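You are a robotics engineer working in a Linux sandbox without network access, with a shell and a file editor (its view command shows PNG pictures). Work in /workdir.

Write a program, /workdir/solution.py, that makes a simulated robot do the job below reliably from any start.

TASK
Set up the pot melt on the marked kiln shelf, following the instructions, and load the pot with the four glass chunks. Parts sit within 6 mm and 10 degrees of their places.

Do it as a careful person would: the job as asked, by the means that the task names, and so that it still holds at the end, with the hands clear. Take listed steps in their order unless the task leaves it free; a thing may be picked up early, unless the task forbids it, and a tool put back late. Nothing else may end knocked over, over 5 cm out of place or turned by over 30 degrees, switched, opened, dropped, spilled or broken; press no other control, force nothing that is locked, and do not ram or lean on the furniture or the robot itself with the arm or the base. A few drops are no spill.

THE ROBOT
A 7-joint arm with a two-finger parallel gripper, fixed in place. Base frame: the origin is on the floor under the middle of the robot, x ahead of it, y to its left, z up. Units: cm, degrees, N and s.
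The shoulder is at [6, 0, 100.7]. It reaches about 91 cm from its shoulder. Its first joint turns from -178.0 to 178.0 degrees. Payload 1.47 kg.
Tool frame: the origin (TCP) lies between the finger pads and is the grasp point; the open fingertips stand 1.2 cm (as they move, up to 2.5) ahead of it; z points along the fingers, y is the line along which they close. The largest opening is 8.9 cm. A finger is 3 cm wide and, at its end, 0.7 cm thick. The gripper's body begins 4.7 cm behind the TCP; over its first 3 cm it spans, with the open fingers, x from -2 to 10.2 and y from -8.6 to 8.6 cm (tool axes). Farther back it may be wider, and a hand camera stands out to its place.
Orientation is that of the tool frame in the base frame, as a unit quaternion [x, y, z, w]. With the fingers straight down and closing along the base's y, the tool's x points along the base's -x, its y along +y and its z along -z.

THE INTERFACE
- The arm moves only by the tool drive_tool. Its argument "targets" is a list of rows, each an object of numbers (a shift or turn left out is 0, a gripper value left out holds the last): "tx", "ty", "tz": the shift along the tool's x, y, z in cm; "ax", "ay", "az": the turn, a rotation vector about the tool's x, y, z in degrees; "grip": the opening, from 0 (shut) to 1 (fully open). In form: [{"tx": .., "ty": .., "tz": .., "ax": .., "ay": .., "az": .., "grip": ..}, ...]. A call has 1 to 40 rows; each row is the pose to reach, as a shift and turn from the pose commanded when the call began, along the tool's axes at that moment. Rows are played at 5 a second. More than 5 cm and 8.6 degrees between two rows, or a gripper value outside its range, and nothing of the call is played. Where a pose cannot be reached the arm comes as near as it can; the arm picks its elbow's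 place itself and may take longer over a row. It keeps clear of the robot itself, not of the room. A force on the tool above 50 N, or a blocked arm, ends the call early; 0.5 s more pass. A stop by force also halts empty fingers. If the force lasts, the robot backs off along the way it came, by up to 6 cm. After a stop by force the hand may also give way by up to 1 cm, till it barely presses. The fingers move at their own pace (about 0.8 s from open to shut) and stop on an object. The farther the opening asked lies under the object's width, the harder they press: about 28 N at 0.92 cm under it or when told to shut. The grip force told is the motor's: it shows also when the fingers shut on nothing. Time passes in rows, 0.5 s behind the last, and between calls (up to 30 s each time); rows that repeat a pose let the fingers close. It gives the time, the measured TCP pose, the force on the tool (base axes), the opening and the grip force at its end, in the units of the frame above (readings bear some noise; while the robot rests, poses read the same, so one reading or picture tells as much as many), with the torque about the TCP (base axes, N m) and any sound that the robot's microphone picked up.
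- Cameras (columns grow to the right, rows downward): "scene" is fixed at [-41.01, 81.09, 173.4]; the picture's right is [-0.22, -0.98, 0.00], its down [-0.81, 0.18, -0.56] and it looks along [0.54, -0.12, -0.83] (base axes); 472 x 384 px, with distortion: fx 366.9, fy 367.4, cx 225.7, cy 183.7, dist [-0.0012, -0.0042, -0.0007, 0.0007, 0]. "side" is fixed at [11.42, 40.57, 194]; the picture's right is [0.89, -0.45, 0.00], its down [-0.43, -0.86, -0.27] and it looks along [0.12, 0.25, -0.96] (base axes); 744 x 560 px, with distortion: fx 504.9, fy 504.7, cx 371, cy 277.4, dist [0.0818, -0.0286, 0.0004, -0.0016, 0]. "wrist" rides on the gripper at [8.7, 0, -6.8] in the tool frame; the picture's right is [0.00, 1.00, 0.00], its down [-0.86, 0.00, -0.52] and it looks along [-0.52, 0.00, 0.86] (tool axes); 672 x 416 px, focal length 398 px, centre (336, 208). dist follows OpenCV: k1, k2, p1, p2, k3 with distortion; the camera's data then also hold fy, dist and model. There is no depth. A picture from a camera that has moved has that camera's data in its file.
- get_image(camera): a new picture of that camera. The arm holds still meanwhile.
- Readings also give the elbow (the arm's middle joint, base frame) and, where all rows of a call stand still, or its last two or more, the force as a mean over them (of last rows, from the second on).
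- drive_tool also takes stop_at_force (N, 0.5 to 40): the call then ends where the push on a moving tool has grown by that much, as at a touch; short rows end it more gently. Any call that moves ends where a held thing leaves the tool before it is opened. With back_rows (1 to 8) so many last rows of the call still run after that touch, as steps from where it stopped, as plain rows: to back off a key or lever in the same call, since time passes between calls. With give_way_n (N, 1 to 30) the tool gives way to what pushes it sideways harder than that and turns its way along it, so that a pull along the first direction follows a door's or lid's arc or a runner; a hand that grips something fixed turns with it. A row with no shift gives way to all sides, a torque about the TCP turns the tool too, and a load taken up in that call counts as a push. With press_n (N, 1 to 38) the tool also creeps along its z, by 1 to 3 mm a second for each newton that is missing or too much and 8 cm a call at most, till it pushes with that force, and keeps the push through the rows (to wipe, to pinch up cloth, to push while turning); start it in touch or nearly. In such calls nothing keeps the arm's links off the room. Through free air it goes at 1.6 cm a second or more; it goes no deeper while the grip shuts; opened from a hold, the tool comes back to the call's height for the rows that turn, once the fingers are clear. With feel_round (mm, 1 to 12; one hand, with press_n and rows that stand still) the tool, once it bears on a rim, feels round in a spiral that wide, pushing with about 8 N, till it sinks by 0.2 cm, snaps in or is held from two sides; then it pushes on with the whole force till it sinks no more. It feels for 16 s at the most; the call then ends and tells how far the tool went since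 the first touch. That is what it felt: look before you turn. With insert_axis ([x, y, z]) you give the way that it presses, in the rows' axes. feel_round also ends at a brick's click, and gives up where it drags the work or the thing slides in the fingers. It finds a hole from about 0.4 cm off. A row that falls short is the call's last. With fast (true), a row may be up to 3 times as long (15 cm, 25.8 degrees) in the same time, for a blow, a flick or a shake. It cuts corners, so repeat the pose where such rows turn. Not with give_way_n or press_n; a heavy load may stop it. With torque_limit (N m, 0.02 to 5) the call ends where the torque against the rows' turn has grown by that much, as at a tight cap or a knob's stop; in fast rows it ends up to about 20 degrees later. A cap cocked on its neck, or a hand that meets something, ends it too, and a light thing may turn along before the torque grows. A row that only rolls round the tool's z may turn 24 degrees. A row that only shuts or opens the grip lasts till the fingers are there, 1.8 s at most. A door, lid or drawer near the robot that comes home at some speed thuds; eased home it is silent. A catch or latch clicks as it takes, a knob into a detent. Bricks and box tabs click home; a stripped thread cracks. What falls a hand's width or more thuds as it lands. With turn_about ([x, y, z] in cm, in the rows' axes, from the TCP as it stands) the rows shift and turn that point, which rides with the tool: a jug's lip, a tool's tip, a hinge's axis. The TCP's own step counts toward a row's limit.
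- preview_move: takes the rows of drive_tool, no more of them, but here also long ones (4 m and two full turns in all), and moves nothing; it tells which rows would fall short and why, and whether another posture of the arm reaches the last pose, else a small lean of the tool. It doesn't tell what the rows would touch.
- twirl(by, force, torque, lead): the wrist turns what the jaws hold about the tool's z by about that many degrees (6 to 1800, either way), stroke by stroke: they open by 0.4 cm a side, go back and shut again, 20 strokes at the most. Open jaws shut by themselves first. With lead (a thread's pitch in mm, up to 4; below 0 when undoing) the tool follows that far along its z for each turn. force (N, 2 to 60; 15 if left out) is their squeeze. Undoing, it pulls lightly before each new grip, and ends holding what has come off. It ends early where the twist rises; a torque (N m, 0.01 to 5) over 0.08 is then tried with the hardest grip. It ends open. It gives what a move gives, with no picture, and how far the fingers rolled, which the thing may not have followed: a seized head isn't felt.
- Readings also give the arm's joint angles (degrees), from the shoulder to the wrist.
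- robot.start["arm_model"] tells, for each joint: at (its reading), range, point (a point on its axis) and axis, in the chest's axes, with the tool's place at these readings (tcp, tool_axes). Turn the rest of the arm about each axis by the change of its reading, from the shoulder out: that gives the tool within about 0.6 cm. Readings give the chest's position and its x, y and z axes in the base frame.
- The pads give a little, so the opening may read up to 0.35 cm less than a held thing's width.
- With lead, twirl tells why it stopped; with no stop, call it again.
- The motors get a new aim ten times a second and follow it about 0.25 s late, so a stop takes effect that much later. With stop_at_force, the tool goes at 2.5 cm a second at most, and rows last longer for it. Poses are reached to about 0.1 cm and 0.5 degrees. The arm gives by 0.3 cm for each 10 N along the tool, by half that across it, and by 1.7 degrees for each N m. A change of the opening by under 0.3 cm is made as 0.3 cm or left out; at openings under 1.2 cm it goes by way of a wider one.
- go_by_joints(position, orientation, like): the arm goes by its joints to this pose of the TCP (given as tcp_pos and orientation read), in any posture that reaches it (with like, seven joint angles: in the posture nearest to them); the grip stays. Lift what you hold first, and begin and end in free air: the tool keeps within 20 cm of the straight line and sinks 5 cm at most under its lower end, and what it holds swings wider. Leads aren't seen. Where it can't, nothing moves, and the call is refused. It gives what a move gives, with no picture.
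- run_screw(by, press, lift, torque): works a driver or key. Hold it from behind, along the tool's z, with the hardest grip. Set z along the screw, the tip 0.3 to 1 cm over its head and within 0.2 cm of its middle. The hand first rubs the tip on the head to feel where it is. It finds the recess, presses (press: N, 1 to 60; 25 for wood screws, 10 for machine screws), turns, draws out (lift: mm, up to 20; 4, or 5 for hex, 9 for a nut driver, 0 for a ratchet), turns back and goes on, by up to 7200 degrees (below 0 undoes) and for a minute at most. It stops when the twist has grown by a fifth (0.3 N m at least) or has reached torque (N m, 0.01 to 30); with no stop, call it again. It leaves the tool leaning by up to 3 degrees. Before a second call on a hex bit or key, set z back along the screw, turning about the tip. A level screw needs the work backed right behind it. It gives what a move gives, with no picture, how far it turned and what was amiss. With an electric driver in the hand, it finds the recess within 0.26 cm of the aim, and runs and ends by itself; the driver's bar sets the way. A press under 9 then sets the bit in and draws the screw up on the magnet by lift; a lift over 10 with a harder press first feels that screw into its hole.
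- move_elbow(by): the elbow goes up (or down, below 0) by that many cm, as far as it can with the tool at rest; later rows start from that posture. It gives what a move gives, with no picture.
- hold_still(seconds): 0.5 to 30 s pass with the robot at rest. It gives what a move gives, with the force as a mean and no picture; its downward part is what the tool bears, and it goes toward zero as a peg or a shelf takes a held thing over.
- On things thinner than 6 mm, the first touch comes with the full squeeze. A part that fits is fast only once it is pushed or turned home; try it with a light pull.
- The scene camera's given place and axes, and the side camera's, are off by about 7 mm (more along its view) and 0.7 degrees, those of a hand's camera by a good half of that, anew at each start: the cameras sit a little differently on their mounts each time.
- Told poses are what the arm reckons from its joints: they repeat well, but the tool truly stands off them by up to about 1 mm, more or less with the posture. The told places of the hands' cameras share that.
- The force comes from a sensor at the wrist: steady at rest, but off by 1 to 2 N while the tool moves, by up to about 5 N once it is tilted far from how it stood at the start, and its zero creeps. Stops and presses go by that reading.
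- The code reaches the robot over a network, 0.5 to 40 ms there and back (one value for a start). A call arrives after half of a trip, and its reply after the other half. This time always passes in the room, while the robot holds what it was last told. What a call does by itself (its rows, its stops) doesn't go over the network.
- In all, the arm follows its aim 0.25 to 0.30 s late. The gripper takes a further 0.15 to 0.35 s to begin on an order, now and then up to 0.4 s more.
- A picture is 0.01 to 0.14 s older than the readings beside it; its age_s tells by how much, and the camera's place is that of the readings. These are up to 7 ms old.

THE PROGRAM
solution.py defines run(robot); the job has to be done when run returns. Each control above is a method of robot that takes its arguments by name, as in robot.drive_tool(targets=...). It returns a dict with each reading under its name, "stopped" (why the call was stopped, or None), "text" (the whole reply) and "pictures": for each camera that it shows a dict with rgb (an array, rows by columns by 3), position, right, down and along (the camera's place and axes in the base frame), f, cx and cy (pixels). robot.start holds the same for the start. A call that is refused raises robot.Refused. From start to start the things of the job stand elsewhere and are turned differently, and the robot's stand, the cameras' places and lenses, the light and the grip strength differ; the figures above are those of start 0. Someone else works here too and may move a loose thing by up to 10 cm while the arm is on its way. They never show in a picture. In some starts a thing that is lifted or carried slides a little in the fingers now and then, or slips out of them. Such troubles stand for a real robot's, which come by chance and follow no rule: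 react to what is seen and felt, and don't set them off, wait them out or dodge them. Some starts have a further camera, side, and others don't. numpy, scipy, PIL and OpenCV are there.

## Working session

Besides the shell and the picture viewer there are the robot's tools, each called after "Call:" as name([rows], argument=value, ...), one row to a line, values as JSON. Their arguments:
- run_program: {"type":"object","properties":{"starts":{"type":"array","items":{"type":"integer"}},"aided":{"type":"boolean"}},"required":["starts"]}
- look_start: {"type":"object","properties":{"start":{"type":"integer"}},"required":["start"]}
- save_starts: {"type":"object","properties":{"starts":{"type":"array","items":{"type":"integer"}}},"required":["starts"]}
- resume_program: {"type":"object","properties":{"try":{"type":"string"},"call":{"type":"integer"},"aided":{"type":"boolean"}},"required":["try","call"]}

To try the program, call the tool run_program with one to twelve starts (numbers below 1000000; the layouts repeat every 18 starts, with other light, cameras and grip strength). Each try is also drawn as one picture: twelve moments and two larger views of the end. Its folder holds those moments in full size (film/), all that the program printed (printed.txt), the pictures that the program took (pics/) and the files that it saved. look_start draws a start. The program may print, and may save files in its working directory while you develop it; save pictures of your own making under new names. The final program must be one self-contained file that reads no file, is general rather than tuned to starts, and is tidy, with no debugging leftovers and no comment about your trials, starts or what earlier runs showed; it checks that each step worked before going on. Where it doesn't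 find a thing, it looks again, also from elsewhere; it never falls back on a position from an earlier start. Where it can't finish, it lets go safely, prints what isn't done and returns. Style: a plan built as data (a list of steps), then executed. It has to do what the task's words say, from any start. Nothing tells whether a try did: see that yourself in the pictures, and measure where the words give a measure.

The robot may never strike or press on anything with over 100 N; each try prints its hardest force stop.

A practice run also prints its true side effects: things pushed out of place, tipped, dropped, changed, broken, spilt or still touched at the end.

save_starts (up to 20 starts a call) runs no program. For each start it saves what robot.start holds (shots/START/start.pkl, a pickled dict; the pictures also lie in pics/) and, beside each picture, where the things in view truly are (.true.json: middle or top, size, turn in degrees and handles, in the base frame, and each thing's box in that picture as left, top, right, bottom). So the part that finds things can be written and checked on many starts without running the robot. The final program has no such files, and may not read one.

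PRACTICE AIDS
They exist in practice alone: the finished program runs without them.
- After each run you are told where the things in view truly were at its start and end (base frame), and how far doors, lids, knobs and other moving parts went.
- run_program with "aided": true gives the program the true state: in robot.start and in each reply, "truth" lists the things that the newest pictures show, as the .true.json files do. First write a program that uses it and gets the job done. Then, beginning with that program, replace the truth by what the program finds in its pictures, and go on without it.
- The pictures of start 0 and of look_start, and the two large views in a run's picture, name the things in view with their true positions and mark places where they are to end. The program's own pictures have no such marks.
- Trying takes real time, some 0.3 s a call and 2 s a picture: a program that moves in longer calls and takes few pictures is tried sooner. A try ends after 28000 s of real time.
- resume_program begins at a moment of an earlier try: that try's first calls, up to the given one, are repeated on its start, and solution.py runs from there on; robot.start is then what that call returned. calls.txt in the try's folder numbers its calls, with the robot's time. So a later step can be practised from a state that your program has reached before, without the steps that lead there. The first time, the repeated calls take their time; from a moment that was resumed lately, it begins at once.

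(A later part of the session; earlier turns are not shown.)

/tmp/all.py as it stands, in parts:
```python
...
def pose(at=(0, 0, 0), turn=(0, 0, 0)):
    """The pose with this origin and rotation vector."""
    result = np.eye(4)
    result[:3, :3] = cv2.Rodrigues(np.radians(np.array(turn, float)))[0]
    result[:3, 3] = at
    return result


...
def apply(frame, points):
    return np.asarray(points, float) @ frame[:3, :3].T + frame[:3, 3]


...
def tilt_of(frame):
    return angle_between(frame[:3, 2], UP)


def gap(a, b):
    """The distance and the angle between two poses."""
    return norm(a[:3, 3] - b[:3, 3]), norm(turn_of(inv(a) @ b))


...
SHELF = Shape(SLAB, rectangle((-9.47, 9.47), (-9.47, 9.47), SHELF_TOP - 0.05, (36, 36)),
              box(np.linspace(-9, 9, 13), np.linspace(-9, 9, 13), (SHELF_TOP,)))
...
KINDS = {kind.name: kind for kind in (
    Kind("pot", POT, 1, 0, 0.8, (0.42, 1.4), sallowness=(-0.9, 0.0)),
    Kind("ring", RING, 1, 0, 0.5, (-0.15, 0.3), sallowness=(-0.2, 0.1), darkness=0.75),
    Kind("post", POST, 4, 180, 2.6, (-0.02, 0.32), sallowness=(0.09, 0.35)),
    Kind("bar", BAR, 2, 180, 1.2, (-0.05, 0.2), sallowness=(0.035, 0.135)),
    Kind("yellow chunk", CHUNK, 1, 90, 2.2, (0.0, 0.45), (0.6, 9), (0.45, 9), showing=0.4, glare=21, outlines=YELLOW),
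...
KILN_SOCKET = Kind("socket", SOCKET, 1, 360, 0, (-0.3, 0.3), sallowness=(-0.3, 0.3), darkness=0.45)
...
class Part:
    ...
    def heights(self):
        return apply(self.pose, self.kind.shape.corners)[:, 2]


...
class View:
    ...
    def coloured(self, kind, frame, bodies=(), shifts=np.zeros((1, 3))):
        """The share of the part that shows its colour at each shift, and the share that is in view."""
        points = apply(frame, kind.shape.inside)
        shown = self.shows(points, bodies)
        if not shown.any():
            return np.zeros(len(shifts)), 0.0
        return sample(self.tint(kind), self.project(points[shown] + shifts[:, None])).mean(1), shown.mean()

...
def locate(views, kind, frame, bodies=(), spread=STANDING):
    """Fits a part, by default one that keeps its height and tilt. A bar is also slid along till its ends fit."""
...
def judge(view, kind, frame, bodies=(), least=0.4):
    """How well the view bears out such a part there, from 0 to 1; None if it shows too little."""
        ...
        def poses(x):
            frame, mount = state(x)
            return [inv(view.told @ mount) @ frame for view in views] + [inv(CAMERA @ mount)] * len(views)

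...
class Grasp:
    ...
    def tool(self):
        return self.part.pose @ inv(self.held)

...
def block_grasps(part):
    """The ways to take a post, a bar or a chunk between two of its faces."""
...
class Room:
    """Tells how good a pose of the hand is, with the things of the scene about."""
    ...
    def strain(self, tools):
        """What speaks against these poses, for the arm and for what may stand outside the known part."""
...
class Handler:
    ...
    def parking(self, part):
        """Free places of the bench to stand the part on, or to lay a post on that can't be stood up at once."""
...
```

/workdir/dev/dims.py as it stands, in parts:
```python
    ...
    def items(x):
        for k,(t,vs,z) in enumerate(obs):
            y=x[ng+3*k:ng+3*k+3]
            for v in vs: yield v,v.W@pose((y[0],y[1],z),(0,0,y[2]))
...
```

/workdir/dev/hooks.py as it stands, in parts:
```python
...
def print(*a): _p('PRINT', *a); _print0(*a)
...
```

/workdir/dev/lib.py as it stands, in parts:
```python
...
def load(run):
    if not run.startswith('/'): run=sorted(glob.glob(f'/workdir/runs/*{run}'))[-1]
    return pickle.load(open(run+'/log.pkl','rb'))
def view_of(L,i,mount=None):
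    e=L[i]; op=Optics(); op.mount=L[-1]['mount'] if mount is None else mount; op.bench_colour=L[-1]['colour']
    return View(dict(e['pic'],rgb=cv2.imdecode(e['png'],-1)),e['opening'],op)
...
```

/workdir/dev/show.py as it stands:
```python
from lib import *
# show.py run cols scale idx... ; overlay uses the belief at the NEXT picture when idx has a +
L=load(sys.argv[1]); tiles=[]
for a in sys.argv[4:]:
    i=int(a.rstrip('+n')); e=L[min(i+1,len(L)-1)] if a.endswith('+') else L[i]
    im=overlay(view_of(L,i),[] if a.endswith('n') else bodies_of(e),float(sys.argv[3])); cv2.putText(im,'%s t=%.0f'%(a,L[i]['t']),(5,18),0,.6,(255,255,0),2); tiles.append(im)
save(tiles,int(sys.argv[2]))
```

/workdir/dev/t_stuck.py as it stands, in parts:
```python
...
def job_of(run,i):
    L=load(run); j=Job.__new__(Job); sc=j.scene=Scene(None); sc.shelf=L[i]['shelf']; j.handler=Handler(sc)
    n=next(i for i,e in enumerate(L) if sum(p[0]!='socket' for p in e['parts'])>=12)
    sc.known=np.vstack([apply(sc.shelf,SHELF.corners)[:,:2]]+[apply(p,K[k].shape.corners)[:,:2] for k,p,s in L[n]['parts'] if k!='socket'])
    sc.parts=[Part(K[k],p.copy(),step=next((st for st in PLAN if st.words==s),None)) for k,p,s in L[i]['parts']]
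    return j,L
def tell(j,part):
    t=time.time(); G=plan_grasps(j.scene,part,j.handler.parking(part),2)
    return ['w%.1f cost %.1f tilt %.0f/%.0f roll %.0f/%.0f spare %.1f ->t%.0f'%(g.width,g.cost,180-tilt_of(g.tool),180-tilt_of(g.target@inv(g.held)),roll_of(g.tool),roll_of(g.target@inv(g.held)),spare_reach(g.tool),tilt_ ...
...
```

View /tmp/a.png

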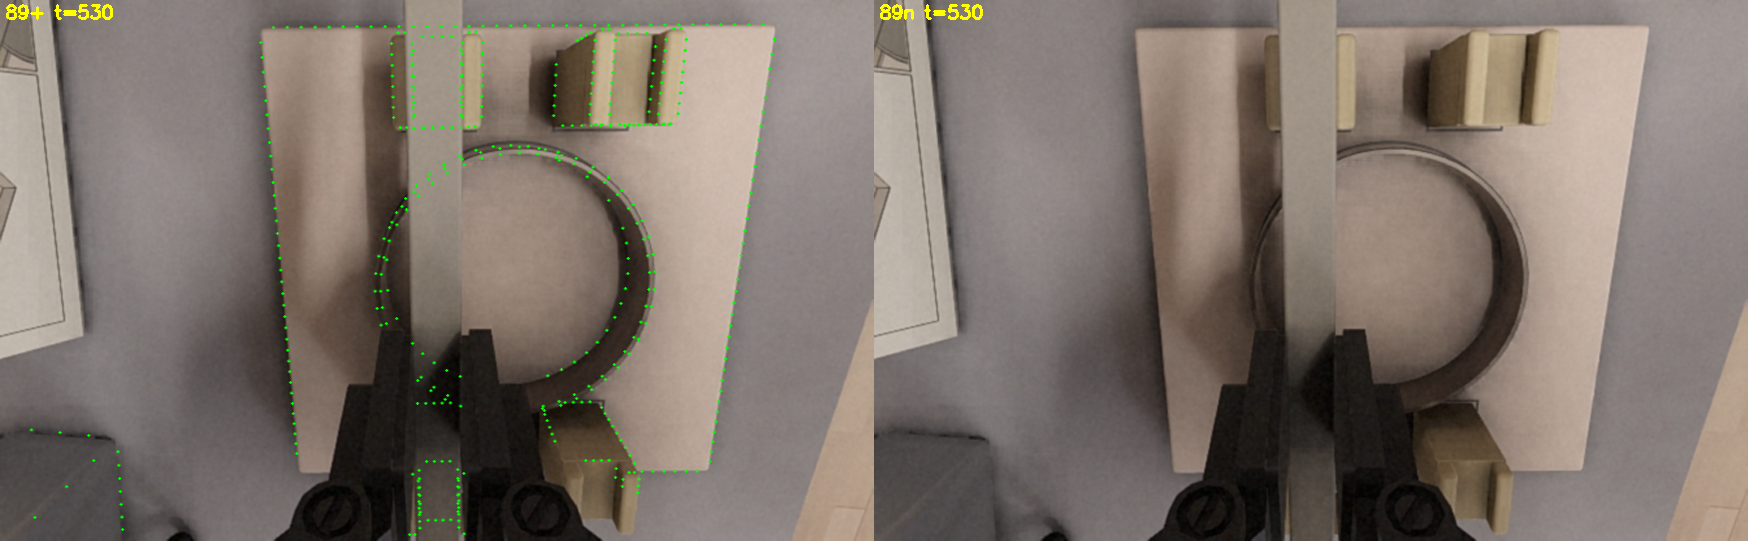

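```bash
cd /workdir/dev; cat > t_support.py <<'E'
from lib import *
import os
rows=[]
for d in sorted(glob.glob('/workdir/runs/0[12]*')):
    if not os.path.exists(d+'/log.pkl') or d.split('/')[-1][:3] < '014': continue
    L=load(d)
    for i,e in enumerate(L):
        if not e.get('held') : continue
        name,held=e['held']
        if name not in('bar','pot') and 'chunk' not in name: continue
        v=view_of(L,i); fr=v.tool@held; loc=apply(inv(e['shelf']),fr[:3,3])
        if norm(loc[:2])>4.5 or i<1 or not L[i-1].get('held'): continue
        if L[i-1]['held'] and norm(apply(inv(e['shelf']),(view_of(L,i-1).tool@held)[:3,3])[:2])<4.5: continue
        K=dict(KINDS,socket=KILN_SOCKET)
        parts=[Part(K[n],p,step=s) for n,p,s in e['parts']]
        cand=[p for p in parts if p.kind.name==name and not p.step]
        if not cand: continue
        prev=view_of(L,i-1).tool@held
        me=min(cand,key=lambda p:norm(p.pose[:3,3]-prev[:3,3])); me.pose=fr
        sup={'bar':'post','pot':'bar'}.get(name,'pot')
        out=[]
        for p in parts:
            if p.kind.name==sup and p.step and (name!='bar' or abs(apply(inv(e['shelf']),p.pose[:3,3])[1]-loc[1])<1.5):
                others=[(SHELF,e['shelf'])]+[q.body for q in parts if q is not p]
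                f=locate([v],p.kind,p.pose,others); j=judge(v,p.kind,f,others); c,sh=v.coloured(p.kind,f,others)
                out.append('%s sh%.2f c%.2f d%.2f a%.1f'%(None if j is None else round(j,2),sh,c[0],*gap(f,p.pose)))
        print(d.split('/')[-1],i,name,' | '.join(out))
E
python3 t_support.py > /tmp/sup.txt; grep -c . /tmp/sup.txt; grep " bar " /tmp/sup.txt | head -90
```

```text
215
014_start7 50 bar None sh0.08 c0.57 d0.03 a0.3 | None sh0.17 c0.00 d0.03 a2.2
014_start7 57 bar None sh0.33 c0.11 d0.06 a0.1 | 0.73 sh0.75 c0.76 d0.12 a0.5
014_start8 54 bar None sh0.17 c0.63 d0.02 a0.3 | None sh0.21 c0.00 d0.27 a0.5
014_start8 61 bar None sh0.33 c0.00 d0.10 a0.4 | 0.8 sh0.92 c1.00 d0.03 a0.4
014_start9 56 bar None sh0.12 c0.00 d0.04 a0.1 | None sh0.08 c0.87 d0.06 a0.4
014_start9 63 bar None sh0.62 c0.25 d0.03 a0.1 | 0.78 sh0.62 c0.80 d0.02 a0.1
015_start10 62 bar None sh0.21 c0.00 d0.03 a0.7 | None sh0.29 c0.65 d0.01 a0.7
015_start10 69 bar None sh0.29 c0.08 d0.23 a0.6 | None sh0.12 c1.00 d0.01 a0.2
015_start11 59 bar None sh0.29 c0.10 d0.05 a1.1 | None sh0.25 c0.88 d0.05 a0.0
015_start11 78 bar None sh0.17 c0.00 d0.10 a2.7 | None sh0.00 c0.00 d0.02 a0.2
015_start12 82 bar None sh0.17 c0.18 d0.06 a0.6 | None sh0.33 c1.00 d0.01 a0.8
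015_start12 89 bar 0.82 sh0.50 c0.97 d0.09 a0.5 | None sh0.08 c0.00 d0.12 a1.0
015_start13 60 bar None sh0.12 c0.00 d0.17 a3.8 | None sh0.12 c0.57 d0.03 a0.5
015_start13 67 bar None sh0.08 c0.88 d0.02 a0.1 | None sh0.17 c0.10 d0.03 a1.4
015_start14 62 bar None sh0.58 c0.55 d0.13 a2.6 | 0.76 sh0.67 c0.88 d0.03 a0.2
015_start14 69 bar None sh0.17 c0.05 d0.04 a1.6 | None sh0.33 c1.00 d0.03 a0.3
015_start15 58 bar None sh0.00 c0.00 d0.04 a1.1 | None sh0.33 c1.00 d0.02 a0.0
015_start15 65 bar 0.93 sh0.50 c1.00 d0.04 a0.0 | None sh0.00 c0.00 d0.40 a0.8
016_start0 50 bar None sh0.08 c0.00 d0.08 a2.3 | None sh0.38 c0.58 d0.04 a0.1
016_start0 57 bar 0.69 sh0.62 c0.78 d0.08 a0.9 | None sh0.38 c0.08 d0.09 a0.1
016_start1 54 bar 0.89 sh0.42 c1.00 d0.01 a0.0 | None sh0.00 c0.00 d0.10 a7.1
016_start1 61 bar 0.75 sh0.75 c1.00 d0.05 a0.2 | None sh0.33 c0.14 d0.14 a3.6
016_start16 55 bar None sh0.21 c0.08 d0.08 a1.4 | None sh0.25 c0.92 d0.01 a0.7
016_start16 62 bar None sh0.29 c1.00 d0.06 a0.3 | None sh0.21 c0.00 d0.06 a2.6
016_start17 51 bar None sh0.38 c0.32 d0.09 a0.4 | 0.87 sh0.46 c0.92 d0.03 a0.5
016_start17 58 bar None sh0.25 c0.67 d0.02 a0.6 | None sh0.25 c0.06 d0.02 a2.1
016_start2 50 bar None sh0.21 c0.53 d0.04 a0.1 | None sh0.17 c0.00 d0.01 a0.7
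016_start2 57 bar None sh0.25 c0.41 d0.05 a0.5 | None sh0.21 c0.00 d0.07 a1.3
016_start3 49 bar None sh0.29 c0.01 d0.00 a1.6 | None sh0.17 c0.66 d0.01 a0.3
016_start3 56 bar 0.68 sh0.42 c0.94 d0.07 a0.1 | None sh0.17 c0.00 d0.09 a3.6
016_start4 50 bar None sh0.21 c0.19 d0.07 a1.0 | None sh0.33 c0.93 d0.04 a0.5
016_start4 57 bar 0.73 sh0.62 c0.89 d0.07 a1.2 | None sh0.62 c0.34 d0.01 a1.7
016_start6 55 bar None sh0.00 c0.00 d0.05 a0.8 | 0.82 sh0.50 c1.00 d0.04 a0.2
016_start6 62 bar None sh0.25 c0.08 d0.11 a4.3 | 0.85 sh0.92 c1.00 d0.05 a0.2
017_start19 73 bar None sh0.21 c0.05 d0.08 a0.8 | None sh0.17 c0.73 d0.01 a0.1
017_start19 80 bar 0.85 sh0.67 c0.94 d0.02 a0.3 | None sh0.00 c0.00 d0.19 a2.6
017_start20 140 bar None sh0.08 c0.30 d0.02 a0.1 | None sh0.12 c0.00 d0.16 a1.3
017_start20 147 bar None sh0.33 c0.28 d0.13 a0.4 | None sh0.08 c0.00 d0.02 a0.2
017_start21 103 bar None sh0.12 c0.04 d1.52 a0.7 | None sh0.00 c0.00 d0.00 a0.0
017_start21 110 bar None sh0.29 c0.83 d0.03 a1.2 | None sh0.17 c0.31 d0.04 a2.2
017_start22 70 bar None sh0.21 c0.06 d0.16 a1.4 | None sh0.33 c0.72 d0.02 a0.0
017_start22 77 bar None sh0.54 c0.17 d0.04 a1.0 | 0.76 sh0.58 c0.79 d0.06 a1.4
017_start23 97 bar None sh0.12 c0.03 d0.09 a1.8 | None sh0.17 c0.62 d0.07 a2.2
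017_start23 114 bar None sh0.38 c0.21 d0.13 a2.0 | 0.72 sh0.50 c0.82 d0.12 a0.2
018_start24 101 bar None sh0.21 c0.00 d0.11 a1.7 | 0.77 sh0.62 c0.64 d0.02 a0.4
018_start25 103 bar None sh0.25 c0.04 d0.05 a0.8 | None sh0.25 c0.69 d0.03 a0.9
018_start25 110 bar None sh0.12 c0.01 d0.09 a1.0 | 0.71 sh0.50 c0.95 d0.06 a1.5
018_start25 311 bar None sh0.12 c0.00 d0.01 a1.6 | None sh0.33 c1.00 d0.07 a1.0
018_start25 318 bar None sh0.04 c0.20 d0.11 a1.3 | 0.85 sh0.46 c0.99 d0.03 a0.6
018_start26 128 bar None sh0.17 c0.87 d0.06 a0.1 | None sh0.25 c0.12 d0.02 a1.4
018_start26 135 bar None sh0.38 c0.76 d0.13 a1.6 | 0.72 sh0.62 c0.98 d0.09 a0.3
018_start27 91 bar None sh0.08 c0.76 d0.08 a0.3 | None sh0.21 c0.01 d0.06 a3.0
018_start27 98 bar 0.72 sh0.75 c0.72 d0.06 a0.4 | None sh0.67 c0.29 d0.00 a0.0
018_start28 94 bar None sh0.17 c0.00 d0.04 a1.4 | None sh0.17 c0.76 d0.08 a1.1
020_start24 89 bar 0.0 sh0.54 c0.04 d0.09 a2.9 | 0.79 sh0.62 c0.83 d0.07 a0.4
020_start24 102 bar None sh0.42 c0.11 d0.01 a0.9 | None sh0.38 c0.72 d0.03 a0.2
020_start24 109 bar 0.77 sh0.92 c1.00 d0.04 a0.1 | None sh0.12 c0.20 d0.17 a4.8
020_start27 81 bar None sh0.17 c0.44 d0.04 a0.1 | None sh0.21 c0.41 d0.05 a0.3
020_start27 88 bar 0.58 sh0.54 c0.65 d0.06 a2.2 | None sh0.33 c0.17 d0.13 a0.5
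020_start27 236 bar None sh0.12 c0.00 d0.00 a1.4 | None sh0.21 c0.45 d0.04 a0.5
020_start27 243 bar None sh0.33 c0.67 d0.04 a0.6 | None sh0.12 c0.22 d0.08 a0.1
020_start28 93 bar None sh0.33 c0.91 d0.04 a0.5 | None sh0.00 c0.00 d0.13 a1.8
020_start28 102 bar None sh0.08 c0.98 d0.03 a0.6 | None sh0.00 c0.00 d0.07 a0.8
020_start28 111 bar None sh0.17 c0.06 d0.05 a0.8 | None sh0.17 c0.00 d0.08 a0.4
020_start28 120 bar None sh0.33 c0.45 d0.03 a0.6 | None sh0.08 c0.00 d0.11 a4.8
020_start28 129 bar None sh0.33 c0.81 d0.03 a0.0 | None sh0.12 c0.00 d0.12 a0.3
020_start28 136 bar None sh0.21 c0.02 d0.05 a1.2 | None sh0.17 c0.43 d0.08 a3.4
```

```bash
grep " pot " /tmp/sup.txt | cut -c1-120; grep chunk /tmp/sup.txt | awk '{print $5}' | sort -n | head -8 | tr '\n' ' '
```

```text
014_start7 64 pot None sh0.29 c0.92 d0.16 a0.9 | 0.8 sh1.00 c0.75 d0.05 a0.0
014_start8 68 pot None sh0.33 c0.87 d0.08 a0.0 | 0.63 sh1.00 c0.57 d0.04 a0.1
014_start9 70 pot None sh0.29 c1.00 d0.12 a0.6 | 0.79 sh1.00 c0.89 d0.06 a0.0
015_start10 76 pot 0.81 sh1.00 c0.89 d0.03 a0.1 | None sh0.38 c0.89 d0.13 a0.0
015_start11 85 pot 0.8 sh1.00 c0.71 d0.03 a0.1 | None sh0.38 c0.84 d0.02 a0.3
015_start12 96 pot 0.8 sh1.00 c0.81 d0.02 a0.0 | None sh0.29 c1.00 d0.02 a0.5
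015_start13 74 pot 0.81 sh1.00 c0.99 d0.06 a0.0 | None sh0.29 c1.00 d0.08 a0.4
015_start14 76 pot None sh0.29 c0.86 d0.06 a0.0 | 0.86 sh0.46 c0.91 d0.07 a0.6
015_start15 72 pot None sh0.29 c0.86 d0.05 a0.3 | 0.8 sh0.67 c0.74 d0.00 a0.1
016_start0 64 pot None sh0.33 c1.00 d0.07 a0.2 | 0.83 sh0.88 c0.83 d0.03 a0.0
016_start1 68 pot None sh0.17 c1.00 d0.11 a0.6 | 0.74 sh1.00 c0.92 d0.02 a0.1
016_start16 69 pot None sh0.17 c1.00 d0.05 a0.3 | 0.77 sh1.00 c0.96 d0.08 a0.0
016_start17 65 pot None sh0.29 c0.58 d0.02 a0.3 | 0.79 sh0.50 c0.76 d0.02 a0.2
016_start2 64 pot 0.82 sh0.54 c0.69 d0.19 a0.4 | None sh0.38 c0.95 d0.05 a0.2
016_start3 63 pot None sh0.33 c1.00 d0.15 a0.2 | 0.75 sh0.83 c0.82 d0.05 a0.1
016_start4 64 pot None sh0.29 c1.00 d0.03 a0.3 | 0.9 sh0.46 c0.89 d0.09 a0.2
016_start6 69 pot None sh0.29 c1.00 d0.09 a0.6 | 0.84 sh1.00 c0.94 d0.03 a0.1
017_start19 99 pot None sh0.33 c1.00 d0.04 a0.1 | 0.82 sh0.88 c0.78 d0.03 a0.1
017_start20 163 pot 0.83 sh1.00 c0.86 d0.06 a0.1 | None sh0.17 c1.00 d0.15 a1.1
017_start21 126 pot None sh0.33 c1.00 d0.07 a0.1 | 0.75 sh0.83 c0.85 d0.06 a0.0
017_start22 97 pot None sh0.25 c1.00 d0.08 a0.2 | 0.67 sh0.79 c0.78 d0.60 a0.1
017_start23 133 pot None sh0.29 c1.00 d0.07 a0.4 | 0.7 sh1.00 c0.87 d0.02 a0.0
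018_start24 127 pot 0.75 sh1.00 c0.68 d0.05 a0.0 | None sh0.29 c0.72 d0.81 a1.7
018_start24 136 pot 0.78 sh1.00 c0.73 d0.05 a0.0 | None sh0.29 c0.83 d0.22 a4.4
018_start24 145 pot 0.73 sh1.00 c0.77 d0.01 a0.0 | None sh0.33 c0.66 d0.26 a4.4
018_start24 154 pot 0.74 sh1.00 c0.71 d0.08 a0.0 | None sh0.33 c0.69 d0.23 a4.6
018_start24 163 pot 0.73 sh1.00 c0.68 d0.02 a0.0 | None sh0.29 c0.71 d0.20 a3.7
018_start24 172 pot 0.65 sh1.00 c0.61 d0.03 a0.0 | None sh0.33 c0.53 d0.20 a3.9
018_start24 181 pot 0.71 sh1.00 c0.66 d0.03 a0.0 | None sh0.33 c0.64 d0.18 a3.8
018_start24 190 pot 0.74 sh1.00 c0.71 d0.03 a0.0 | None sh0.33 c0.75 d0.19 a3.3
018_start24 199 pot 0.74 sh1.00 c0.76 d0.03 a0.0 | None sh0.33 c0.58 d0.15 a3.5
018_start24 208 pot 0.66 sh1.00 c0.61 d0.03 a0.0 | None sh0.33 c0.60 d0.17 a3.3
018_start25 325 pot 0.77 sh1.00 c0.87 d0.04 a0.1 | None sh0.29 c0.99 d0.05 a0.6
018_start26 142 pot None sh0.38 c0.89 d0.02 a0.2 | 0.71 sh0.88 c0.74 d0.05 a0.1
020_start24 128 pot None sh0.08 c0.00 d3.92 a1.4 | 0.71 sh1.00 c0.82 d4.52 a0.8
020_start24 141 pot None sh0.29 c1.00 d0.06 a0.1 | 0.68 sh1.00 c0.78 d0.05 a0.0
020_start27 250 pot 0.8 sh1.00 c0.91 d0.03 a0.1 | None sh0.29 c1.00 d0.08 a0.5
020_start28 155 pot None sh0.33 c0.88 d0.04 a0.2 | 0.85 sh1.00 c0.81 d0.01 a0.1
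0.44 0.55 0.56 0.6 0.61 0.64 0.64 0.65 
```

```bash
cd /workdir; grep -n "not where it had been" -B4 -A2 runs/020_start27/trace.txt | cut -c1-200 | head -60; cd dev; python3 show.py 020_start27 3 0.9 129 130 133 134 135 139
```

```text
118-[762]   CLOSE post (45.85 50.06 69.78 y100.3 t0.0) sc 0.74 True err [-0.15  0.06 -0.18] a0 tilt0 pic 124
119-[762] INSPECT pic 124 post 0.65 post 0.82 ring 0.72
120-[777] bar cost 1.1 open 3.2 tilt 8/8 roll 94/1 spare 15.1/21.4
121-[805]   CLOSE bar (43.11 42.59 73.94 y-46.6 t1.1) sc 0.83 True err [-0.18  0.1  -0.16] a0 tilt0 pic 129
122:[805]   !! aim_at the bar was not where it had been
123:[805] PRINT Putting a post on the far left square: the bar was not where it had been.
124-[815] INSPECT pic 132 post 0.66 post 0.81 ring 0.72
125-[817] bar cost 1.1 open 3.2 tilt 1/0 roll -86/1 spare 15.6/18.1
126-[838]   CLOSE bar (43.12 42.59 73.95 y-46.6 t1.3) sc 0.83 True err [-0.17  0.1  -0.15] a0 tilt0 pic 137
127:[838]   !! aim_at the bar was not where it had been
128:[838] PRINT Putting a post on the far left square: the bar was not where it had been.
129-[848] INSPECT pic 140 post 0.65 post 0.79 ring 0.72
130-[850] bar cost 1.0 open 3.2 tilt 1/0 roll -86/1 spare 15.5/18.0
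131-[870]   CLOSE bar (43.11 42.58 73.90 y-46.5 t1.1) sc 0.82 True err [-0.18  0.09 -0.2 ] a0 tilt0 pic 145
132:[870]   !! aim_at the bar was not where it had been
133:[870] PRINT Putting a post on the far left square: the bar was not where it had been.
134-[880] INSPECT pic 148 post 0.65 post 0.81 ring 0.73
135-[882] bar cost 1.0 open 3.2 tilt 1/0 roll -86/1 spare 15.6/18.1
```

View /tmp/a.png

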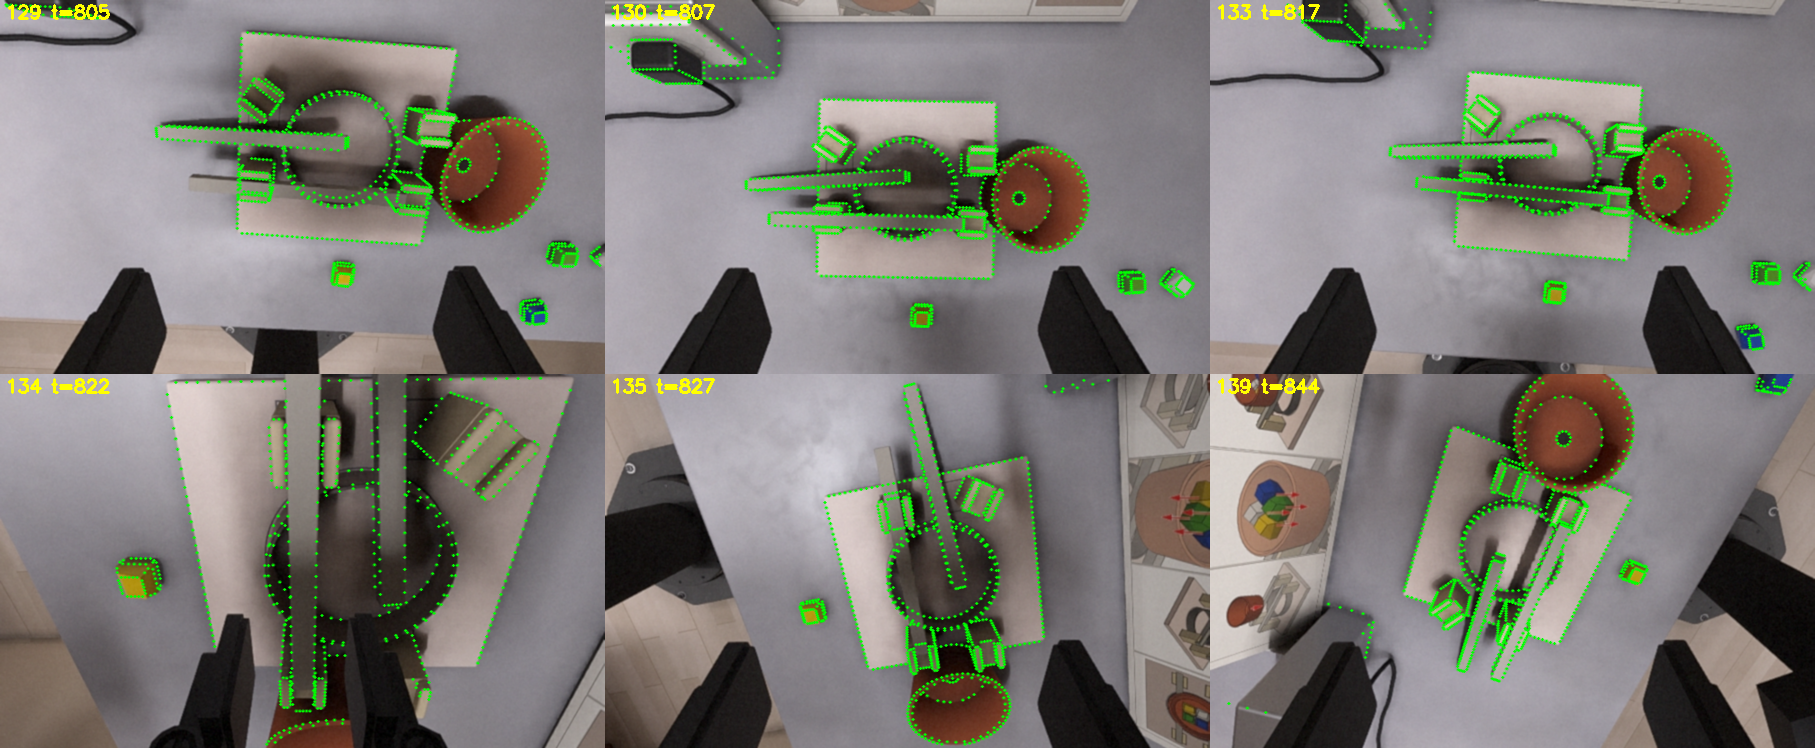

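```bash
cd /workdir; tail -32 runs/020_start29/trace.txt | cut -c1-200 | head -24; cat dev/t_stuck.py; cd dev; python3 show.py 020_start29 2 1.2 128+ 129+ 130+ 131+
```

```text
[657]   aim pic 117 (65.44 36.36 68.47 y45.0 t0.0) err [ 0.04 -0.04 -0.03] a0 tilt0 q [ 24  58  12  64 -12  59  -8]
[661]   aim pic 118 (65.41 36.38 68.47 y45.1 t0.0) err [ 0.01 -0.02 -0.03] a0 tilt0 q [ 24  63  11  64 -12  55  -8]
[664]   held pic 119 sc 0.79 [1.5  0.   2.76] (65.49 36.35 71.47 y44.8 t0.2) err [ 0.09 -0.05 -0.03] a-0 tilt0 open 1.2
[670] INJECT drop bar [55.5 50.4 80.8] shelf frame [ 1.5  2.9 12.3]
[673] PRINT Putting a bar in the far notches: injected slip.
[701]   CLOSE bar (70.94 57.07 68.13 y127.9 t16.1) sc 0.53 False err [16.53  8.15 -4.9 ] a7 tilt145 pic 124
[701]   CLOSE bar (71.06 56.12 68.47 y127.3 t0.0) sc 0.51 False err [16.76  7.32 -4.53] a6 tilt145 pic 124
[751]   CLOSE bar (53.99 48.61 73.07 y-59.3 t36.4) sc 0.79 True err [ 0.03 -0.08 -0.05] a-0 tilt145 pic 128
[751]   FIND_AGAIN bar (54.39 51.41 68.47 y45.1 t0.0) missing [] pic 128
[771] INSPECT pic 131 ring 0.74 post 0.79 post 0.86 post 0.78 post 0.74
[771] PRINT Putting a bar in the far notches: the bar can't be got at.
[781] INSPECT pic 134 ring 0.73 post 0.79 post 0.86 post 0.77 post 0.72
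[781] PRINT Putting a bar in the far notches: the bar can't be got at.
[791] INSPECT pic 137 ring 0.72 post 0.79 post 0.87 post 0.76 post 0.74
[791] PRINT Putting a bar in the far notches: the bar can't be got at.
[801] INSPECT pic 140 ring 0.74 post 0.80 post 0.86 post 0.75 post 0.74
[801] PRINT Putting a bar in the far notches: the bar can't be got at.
[810] INSPECT pic 143 ring 0.73 post 0.80 post 0.86 post 0.78 post 0.73
[810] PRINT Putting a bar in the far notches: the bar can't be got at.
[820] INSPECT pic 146 ring 0.75 post 0.79 post 0.87 post 0.78 post 0.73
[820] PRINT Putting a bar in the far notches: the bar can't be got at.
[830] INSPECT pic 149 ring 0.74 post 0.79 post 0.86 post 0.76 post 0.73
[830] PRINT Putting a bar in the far notches: the bar can't be got at.
[840] INSPECT pic 152 ring 0.74 post 0.80 post 0.86 post 0.78 post 0.72
from lib import *
K=dict(KINDS,socket=KILN_SOCKET)
def job_of(run,i):
    L=load(run); j=Job.__new__(Job); sc=j.scene=Scene(None); sc.shelf=L[i]['shelf']; j.handler=Handler(sc)
    n=next(i for i,e in enumerate(L) if sum(p[0]!='socket' for p in e['parts'])>=12)
    sc.known=np.vstack([apply(sc.shelf,SHELF.corners)[:,:2]]+[apply(p,K[k].shape.corners)[:,:2] for k,p,s in L[n]['parts'] if k!='socket'])
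    sc.parts=[Part(K[k],p.copy(),step=next((st for st in PLAN if st.words==s),None)) for k,p,s in L[i]['parts']]
    return j,L
def tell(j,part):
    t=time.time(); G=plan_grasps(j.scene,part,j.handler.parking(part),2)
    return ['w%.1f cost %.1f tilt %.0f/%.0f roll %.0f/%.0f spare %.1f ->t%.0f'%(g.width,g.cost,180-tilt_of(g.tool),180-tilt_of(g.target@inv(g.held)),roll_of(g.tool),roll_of(g.target@inv(g.held)),spare_reach(g.tool),tilt_of(g.target)) for g in G],'%.1fs'%(time.time()-t)
if __name__=='__main__':
    j,L=job_of('018_start29',70); p=[p for p in j.scene.parts if tilt_of(p.pose)>45][0]; print(tell(j,p), j.blockers(p))
    j,L=job_of('018_start29',28); p=[p for p in j.scene.parts if tilt_of(p.pose)>45][0]; print(tell(j,p), [(b.kind.name,b.middle) for b in j.blockers(p)])
    j,L=job_of('018_start28',104); views=[view_of(L,i) for i in (101,102,103)]
    pot=j.scene.candidates(views,KINDS['pot'],ANYHOW,np.array([44,25,68.5]),5)[0]; j.scene.parts.append(pot); print(tell(j,pot))
    for a in range(0,360,30):
        pot.pose=POT.resting(spin(a)@pose(turn=(80,0,0)),np.array([58,19,j.scene.level])); print(a,'mouth',round(wrap(bearing(pot.pose[:3,2])-azimuth(pot.middle))),tell(j,pot))
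```

View /tmp/a.png

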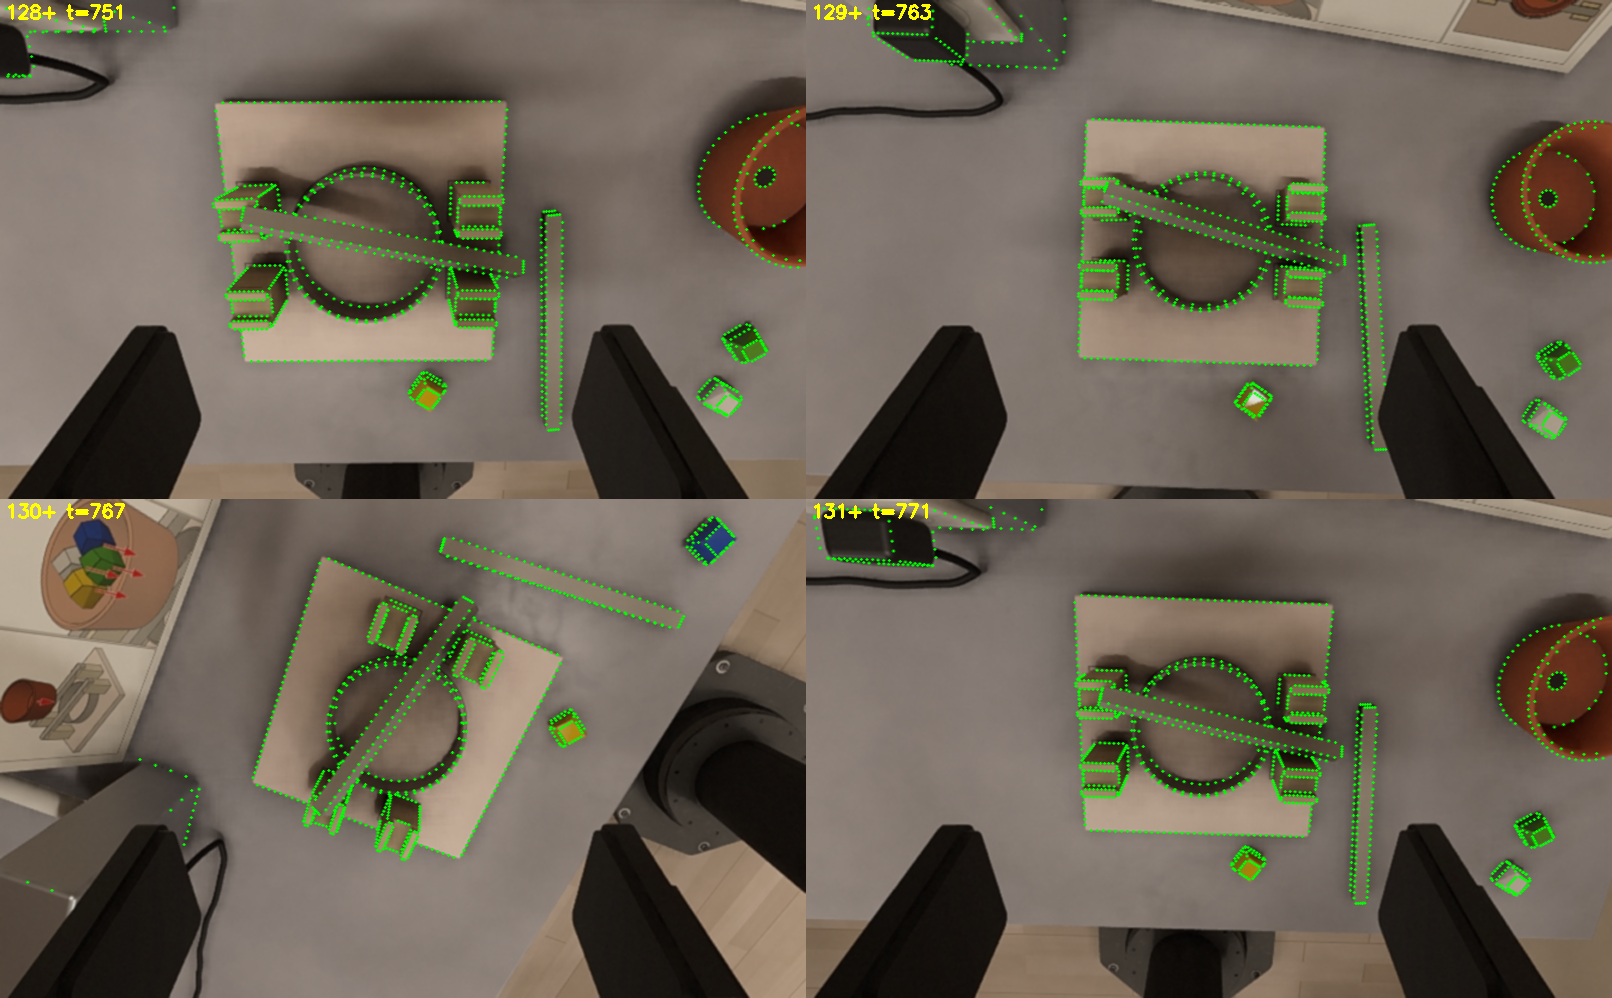

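```bash
cd /workdir/dev; python3 - <<'E'
from t_stuck import *
j,L=job_of('020_start29',132); sc=j.scene
p=[p for p in sc.parts if p.kind.name=='bar' and tilt_of(p.pose)>20][0]
print(np.round(p.pose,2), p.heights.min(), sc.level)
T=j.handler.parking(p); print(len(T.poses), T.costs.min(), np.unique(np.round(T.poses[:,:2,3]),axis=0))
G=list(block_grasps(p)); print(len(G))
room=Room(sc,p); tools=np.array([g.tool for g in G]); b=room.strain(tools); print(np.isfinite(b).sum())
print(tell(j,p))
print(np.round(sc.known[ConvexHull(sc.known).vertices]))
E
```

```text
[[ 0.5   0.65  0.57 53.99]
 [-0.85  0.5   0.17 48.61]
 [-0.18 -0.57  0.81 73.07]
 [ 0.    0.    0.    1.  ]] 71.1611200273277 68.47592788794019
72 0.9101203726857621 [[25. 60.]
 [30. 54.]
 [31. 64.]]
616
0
([], '0.1s')
[[18. 59.]
 [56. 23.]
 [62. 19.]
 [64. 20.]
 [68. 22.]
 [78. 29.]
 [78. 29.]
 [79. 30.]
 [79. 30.]
 [80. 31.]
 [80. 31.]
 [80. 32.]
 [80. 33.]
 [80. 34.]
 [80. 34.]
 [80. 35.]
 [80. 35.]
 [79. 36.]
 [79. 36.]
 [66. 49.]
 [52. 63.]
 [34. 69.]
 [22. 64.]
 [19. 62.]
 [18. 59.]]
```

```bash
cd /workdir; cat runs/01[4-9]*/trace.txt runs/020*/trace.txt | grep CLOSE | python3 -c "
import sys,re,collections
import numpy as np
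R=collections.defaultdict(lambda:[[],[]])
for l in sys.stdin:
    m=re.search(r'CLOSE (\w+( chunk)?) .* sc ([\d.]+) (True|False) (err \[([^\]]*)\]|\?)',l)
    if not m: print(l); continue
    e=np.linalg.norm([float(x) for x in m.group(6).split()]) if m.group(6) else 99
    R[m.group(1)][int(e<1.5)].append(float(m.group(3)))
for k,(f,t) in R.items(): print(k,'\n  false',sorted(f)[::-1][:14],'\n  true',sorted(t)[:24])
"
```

```text
post 
  false [0.82, 0.76, 0.75, 0.59, 0.56, 0.51, 0.51, 0.49, 0.49] 
  true [0.47, 0.51, 0.51, 0.53, 0.53, 0.7, 0.73, 0.73, 0.73, 0.74, 0.76, 0.77, 0.79, 0.79, 0.79, 0.8, 0.8, 0.8, 0.81, 0.81, 0.81, 0.81, 0.82, 0.83]
bar 
  false [0.81, 0.69, 0.69, 0.68, 0.68, 0.66, 0.56, 0.54, 0.54, 0.53, 0.51, 0.51, 0.42, 0.34] 
  true [0.75, 0.76, 0.79, 0.79, 0.8, 0.81, 0.82, 0.82, 0.83, 0.83, 0.84, 0.85, 0.87, 0.88, 0.88, 0.89]
blue chunk 
  false [] 
  true [0.54, 0.58, 0.82]
ring 
  false [] 
  true [0.78, 0.79, 0.79, 0.81, 0.81, 0.82, 0.83, 0.83, 0.84, 0.84, 0.84, 0.84, 0.85, 0.85, 0.85, 0.85, 0.85, 0.85, 0.85, 0.85, 0.89]
pot 
  false [0.86] 
  true [0.81, 0.82, 0.85, 0.89, 0.89, 0.9, 0.91]
green chunk 
  false [] 
  true [0.72, 0.85]
yellow chunk 
  false [] 
  true [0.74, 0.79]
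white chunk 
  false [0.32, 0.27] 
  true [0.71]
```

```bash
cd /workdir; grep -E "CLOSE (bar|post|pot)" runs/01[4-9]*/trace.txt runs/020*/trace.txt | python3 -c "
import sys,re
import numpy as np
for l in sys.stdin:
    m=re.search(r'CLOSE (\w+( chunk)?) .* sc ([\d.]+) (True|False) (err \[([^\]]*)\]|\?)',l)
    e=np.linalg.norm([float(x) for x in m.group(6).split()]) if m.group(6) else 99
    if e>=1.5 and float(m.group(3))>0.57 or e<1.5 and float(m.group(3))<0.6: print(l.strip()[5:180])
"
```

```text
018_start25/trace.txt:[1444]   CLOSE post (38.28 44.41 70.01 y23.4 t0.0) sc 0.47 False err [ 0.18 -0.19  1.45] a-3 tilt0 pic 255
018_start25/trace.txt:[1444]   CLOSE post (37.84 44.90 74.89 y25.0 t180.0) sc 0.59 False err [-0.26  0.3   1.45] a-1 tilt0 pic 255
018_start25/trace.txt:[1520]   CLOSE post (38.15 44.50 70.01 y25.8 t0.0) sc 0.53 False err [ 0.05 -0.1   1.45] a-0 tilt0 pic 271
018_start25/trace.txt:[1520]   CLOSE post (38.12 44.53 70.01 y25.6 t0.0) sc 0.53 False err [ 0.02 -0.07  1.45] a-0 tilt0 pic 271
018_start25/trace.txt:[1520]   CLOSE post (38.14 44.52 74.89 y25.8 t180.0) sc 0.51 False err [ 0.04 -0.08  1.45] a-0 tilt0 pic 271
018_start25/trace.txt:[1547]   CLOSE post (38.17 44.51 74.89 y25.2 t180.0) sc 0.51 False err [ 0.07 -0.09  1.45] a-1 tilt0 pic 276
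018_start28/trace.txt:[440]   CLOSE bar (54.28 48.79 68.51 y137.8 t0.0) sc 0.69 False err [14.98 14.79 -6.39] a14 tilt0 pic 71
018_start28/trace.txt:[440]   CLOSE bar (54.43 48.66 68.51 y137.8 t0.0) sc 0.68 False err [15.13 14.66 -6.39] a14 tilt0 pic 71
018_start28/trace.txt:[440]   CLOSE bar (54.21 48.60 68.51 y135.2 t0.0) sc 0.66 False err [14.91 14.6  -6.39] a11 tilt0 pic 71
020_start27/trace.txt:[1012]   CLOSE bar (31.59 54.61 68.37 y59.9 t0.0) sc 0.81 True ? pic 170
020_start27/trace.txt:[1107]   CLOSE pot (62.79 28.67 68.38 y0.0 t0.0) sc 0.86 True ? pic 189
020_start27/trace.txt:[1151]   CLOSE post (47.95 32.12 71.06 y-70.2 t90.0) sc 0.75 True ? pic 198
020_start27/trace.txt:[1206]   CLOSE post (25.14 37.89 69.66 y-28.5 t90.0) sc 0.76 True ? pic 210
020_start27/trace.txt:[1292]   CLOSE post (12.41 57.08 68.38 y0.6 t0.0) sc 0.82 True ? pic 224
020_start28/trace.txt:[416]   CLOSE bar (54.30 48.72 68.53 y137.8 t0.0) sc 0.69 False err [13.2  12.92 -4.17] a32 tilt35 pic 67
020_start28/trace.txt:[416]   CLOSE bar (54.34 48.68 68.53 y137.8 t0.0) sc 0.68 False err [13.24 12.88 -4.17] a32 tilt35 pic 67
```

```bash
cd /workdir; cat runs/0*/trace.txt 2>/dev/null | grep "survey pics" | python3 -c "
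import sys,re,collections
R=collections.defaultdict(list)
for l in sys.stdin:
    for k,s in re.findall(r'(\w+) ([\d.]+)/\d',l): R[k].append(float(s))
for k,v in R.items(): print(k,len(v),sorted(v)[:14])
"; cat dev/ed.py
```

```text
pot 66 [0.7, 0.7, 0.7, 0.7, 0.71, 0.71, 0.71, 0.78, 0.87, 0.87, 0.87, 0.87, 0.88, 0.88]
ring 70 [0.56, 0.63, 0.63, 0.63, 0.71, 0.73, 0.8, 0.81, 0.82, 0.82, 0.82, 0.82, 0.82, 0.83]
post 273 [0.55, 0.63, 0.63, 0.65, 0.65, 0.65, 0.66, 0.66, 0.66, 0.66, 0.66, 0.67, 0.67, 0.68]
bar 140 [0.67, 0.67, 0.67, 0.7, 0.7, 0.7, 0.72, 0.73, 0.79, 0.8, 0.8, 0.8, 0.8, 0.8]
chunk 60 [0.51, 0.52, 0.52, 0.52, 0.52, 0.52, 0.52, 0.56, 0.57, 0.6, 0.6, 0.61, 0.61, 0.61]
socket 15 [0.65, 0.65, 0.66, 0.66, 0.67, 0.68, 0.68, 0.68, 0.69, 0.69, 0.69, 0.69, 0.69, 0.7]
yell 55 [0.5, 0.51, 0.53, 0.55, 0.62, 0.63, 0.64, 0.73, 0.76, 0.76, 0.76, 0.76, 0.76, 0.76]
gree 55 [0.41, 0.5, 0.65, 0.72, 0.72, 0.72, 0.72, 0.73, 0.73, 0.73, 0.76, 0.77, 0.78, 0.78]
blue 52 [0.61, 0.69, 0.74, 0.74, 0.75, 0.75, 0.75, 0.76, 0.76, 0.76, 0.77, 0.77, 0.77, 0.77]
whit 52 [0.33, 0.6, 0.6, 0.6, 0.6, 0.61, 0.61, 0.61, 0.62, 0.62, 0.62, 0.63, 0.64, 0.64]
sock 55 [0.62, 0.66, 0.66, 0.66, 0.66, 0.66, 0.66, 0.66, 0.66, 0.66, 0.66, 0.67, 0.68, 0.68]
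import glob
def sub(k, a, b):
    f=glob.glob('/workdir/src/%s_*.py'%k)[0] if len(k)==1 else k
    s=open(f).read(); assert s.count(a)==1, (f,s.count(a),a[:70]); open(f,'w').write(s.replace(a,b))
def between(k, a, z, b):
    f=glob.glob('/workdir/src/%s_*.py'%k)[0]; s=open(f).read(); i=s.index(a); j=s.index(z,i) if z else len(s); open(f,'w').write(s[:i]+b+s[j:])
```

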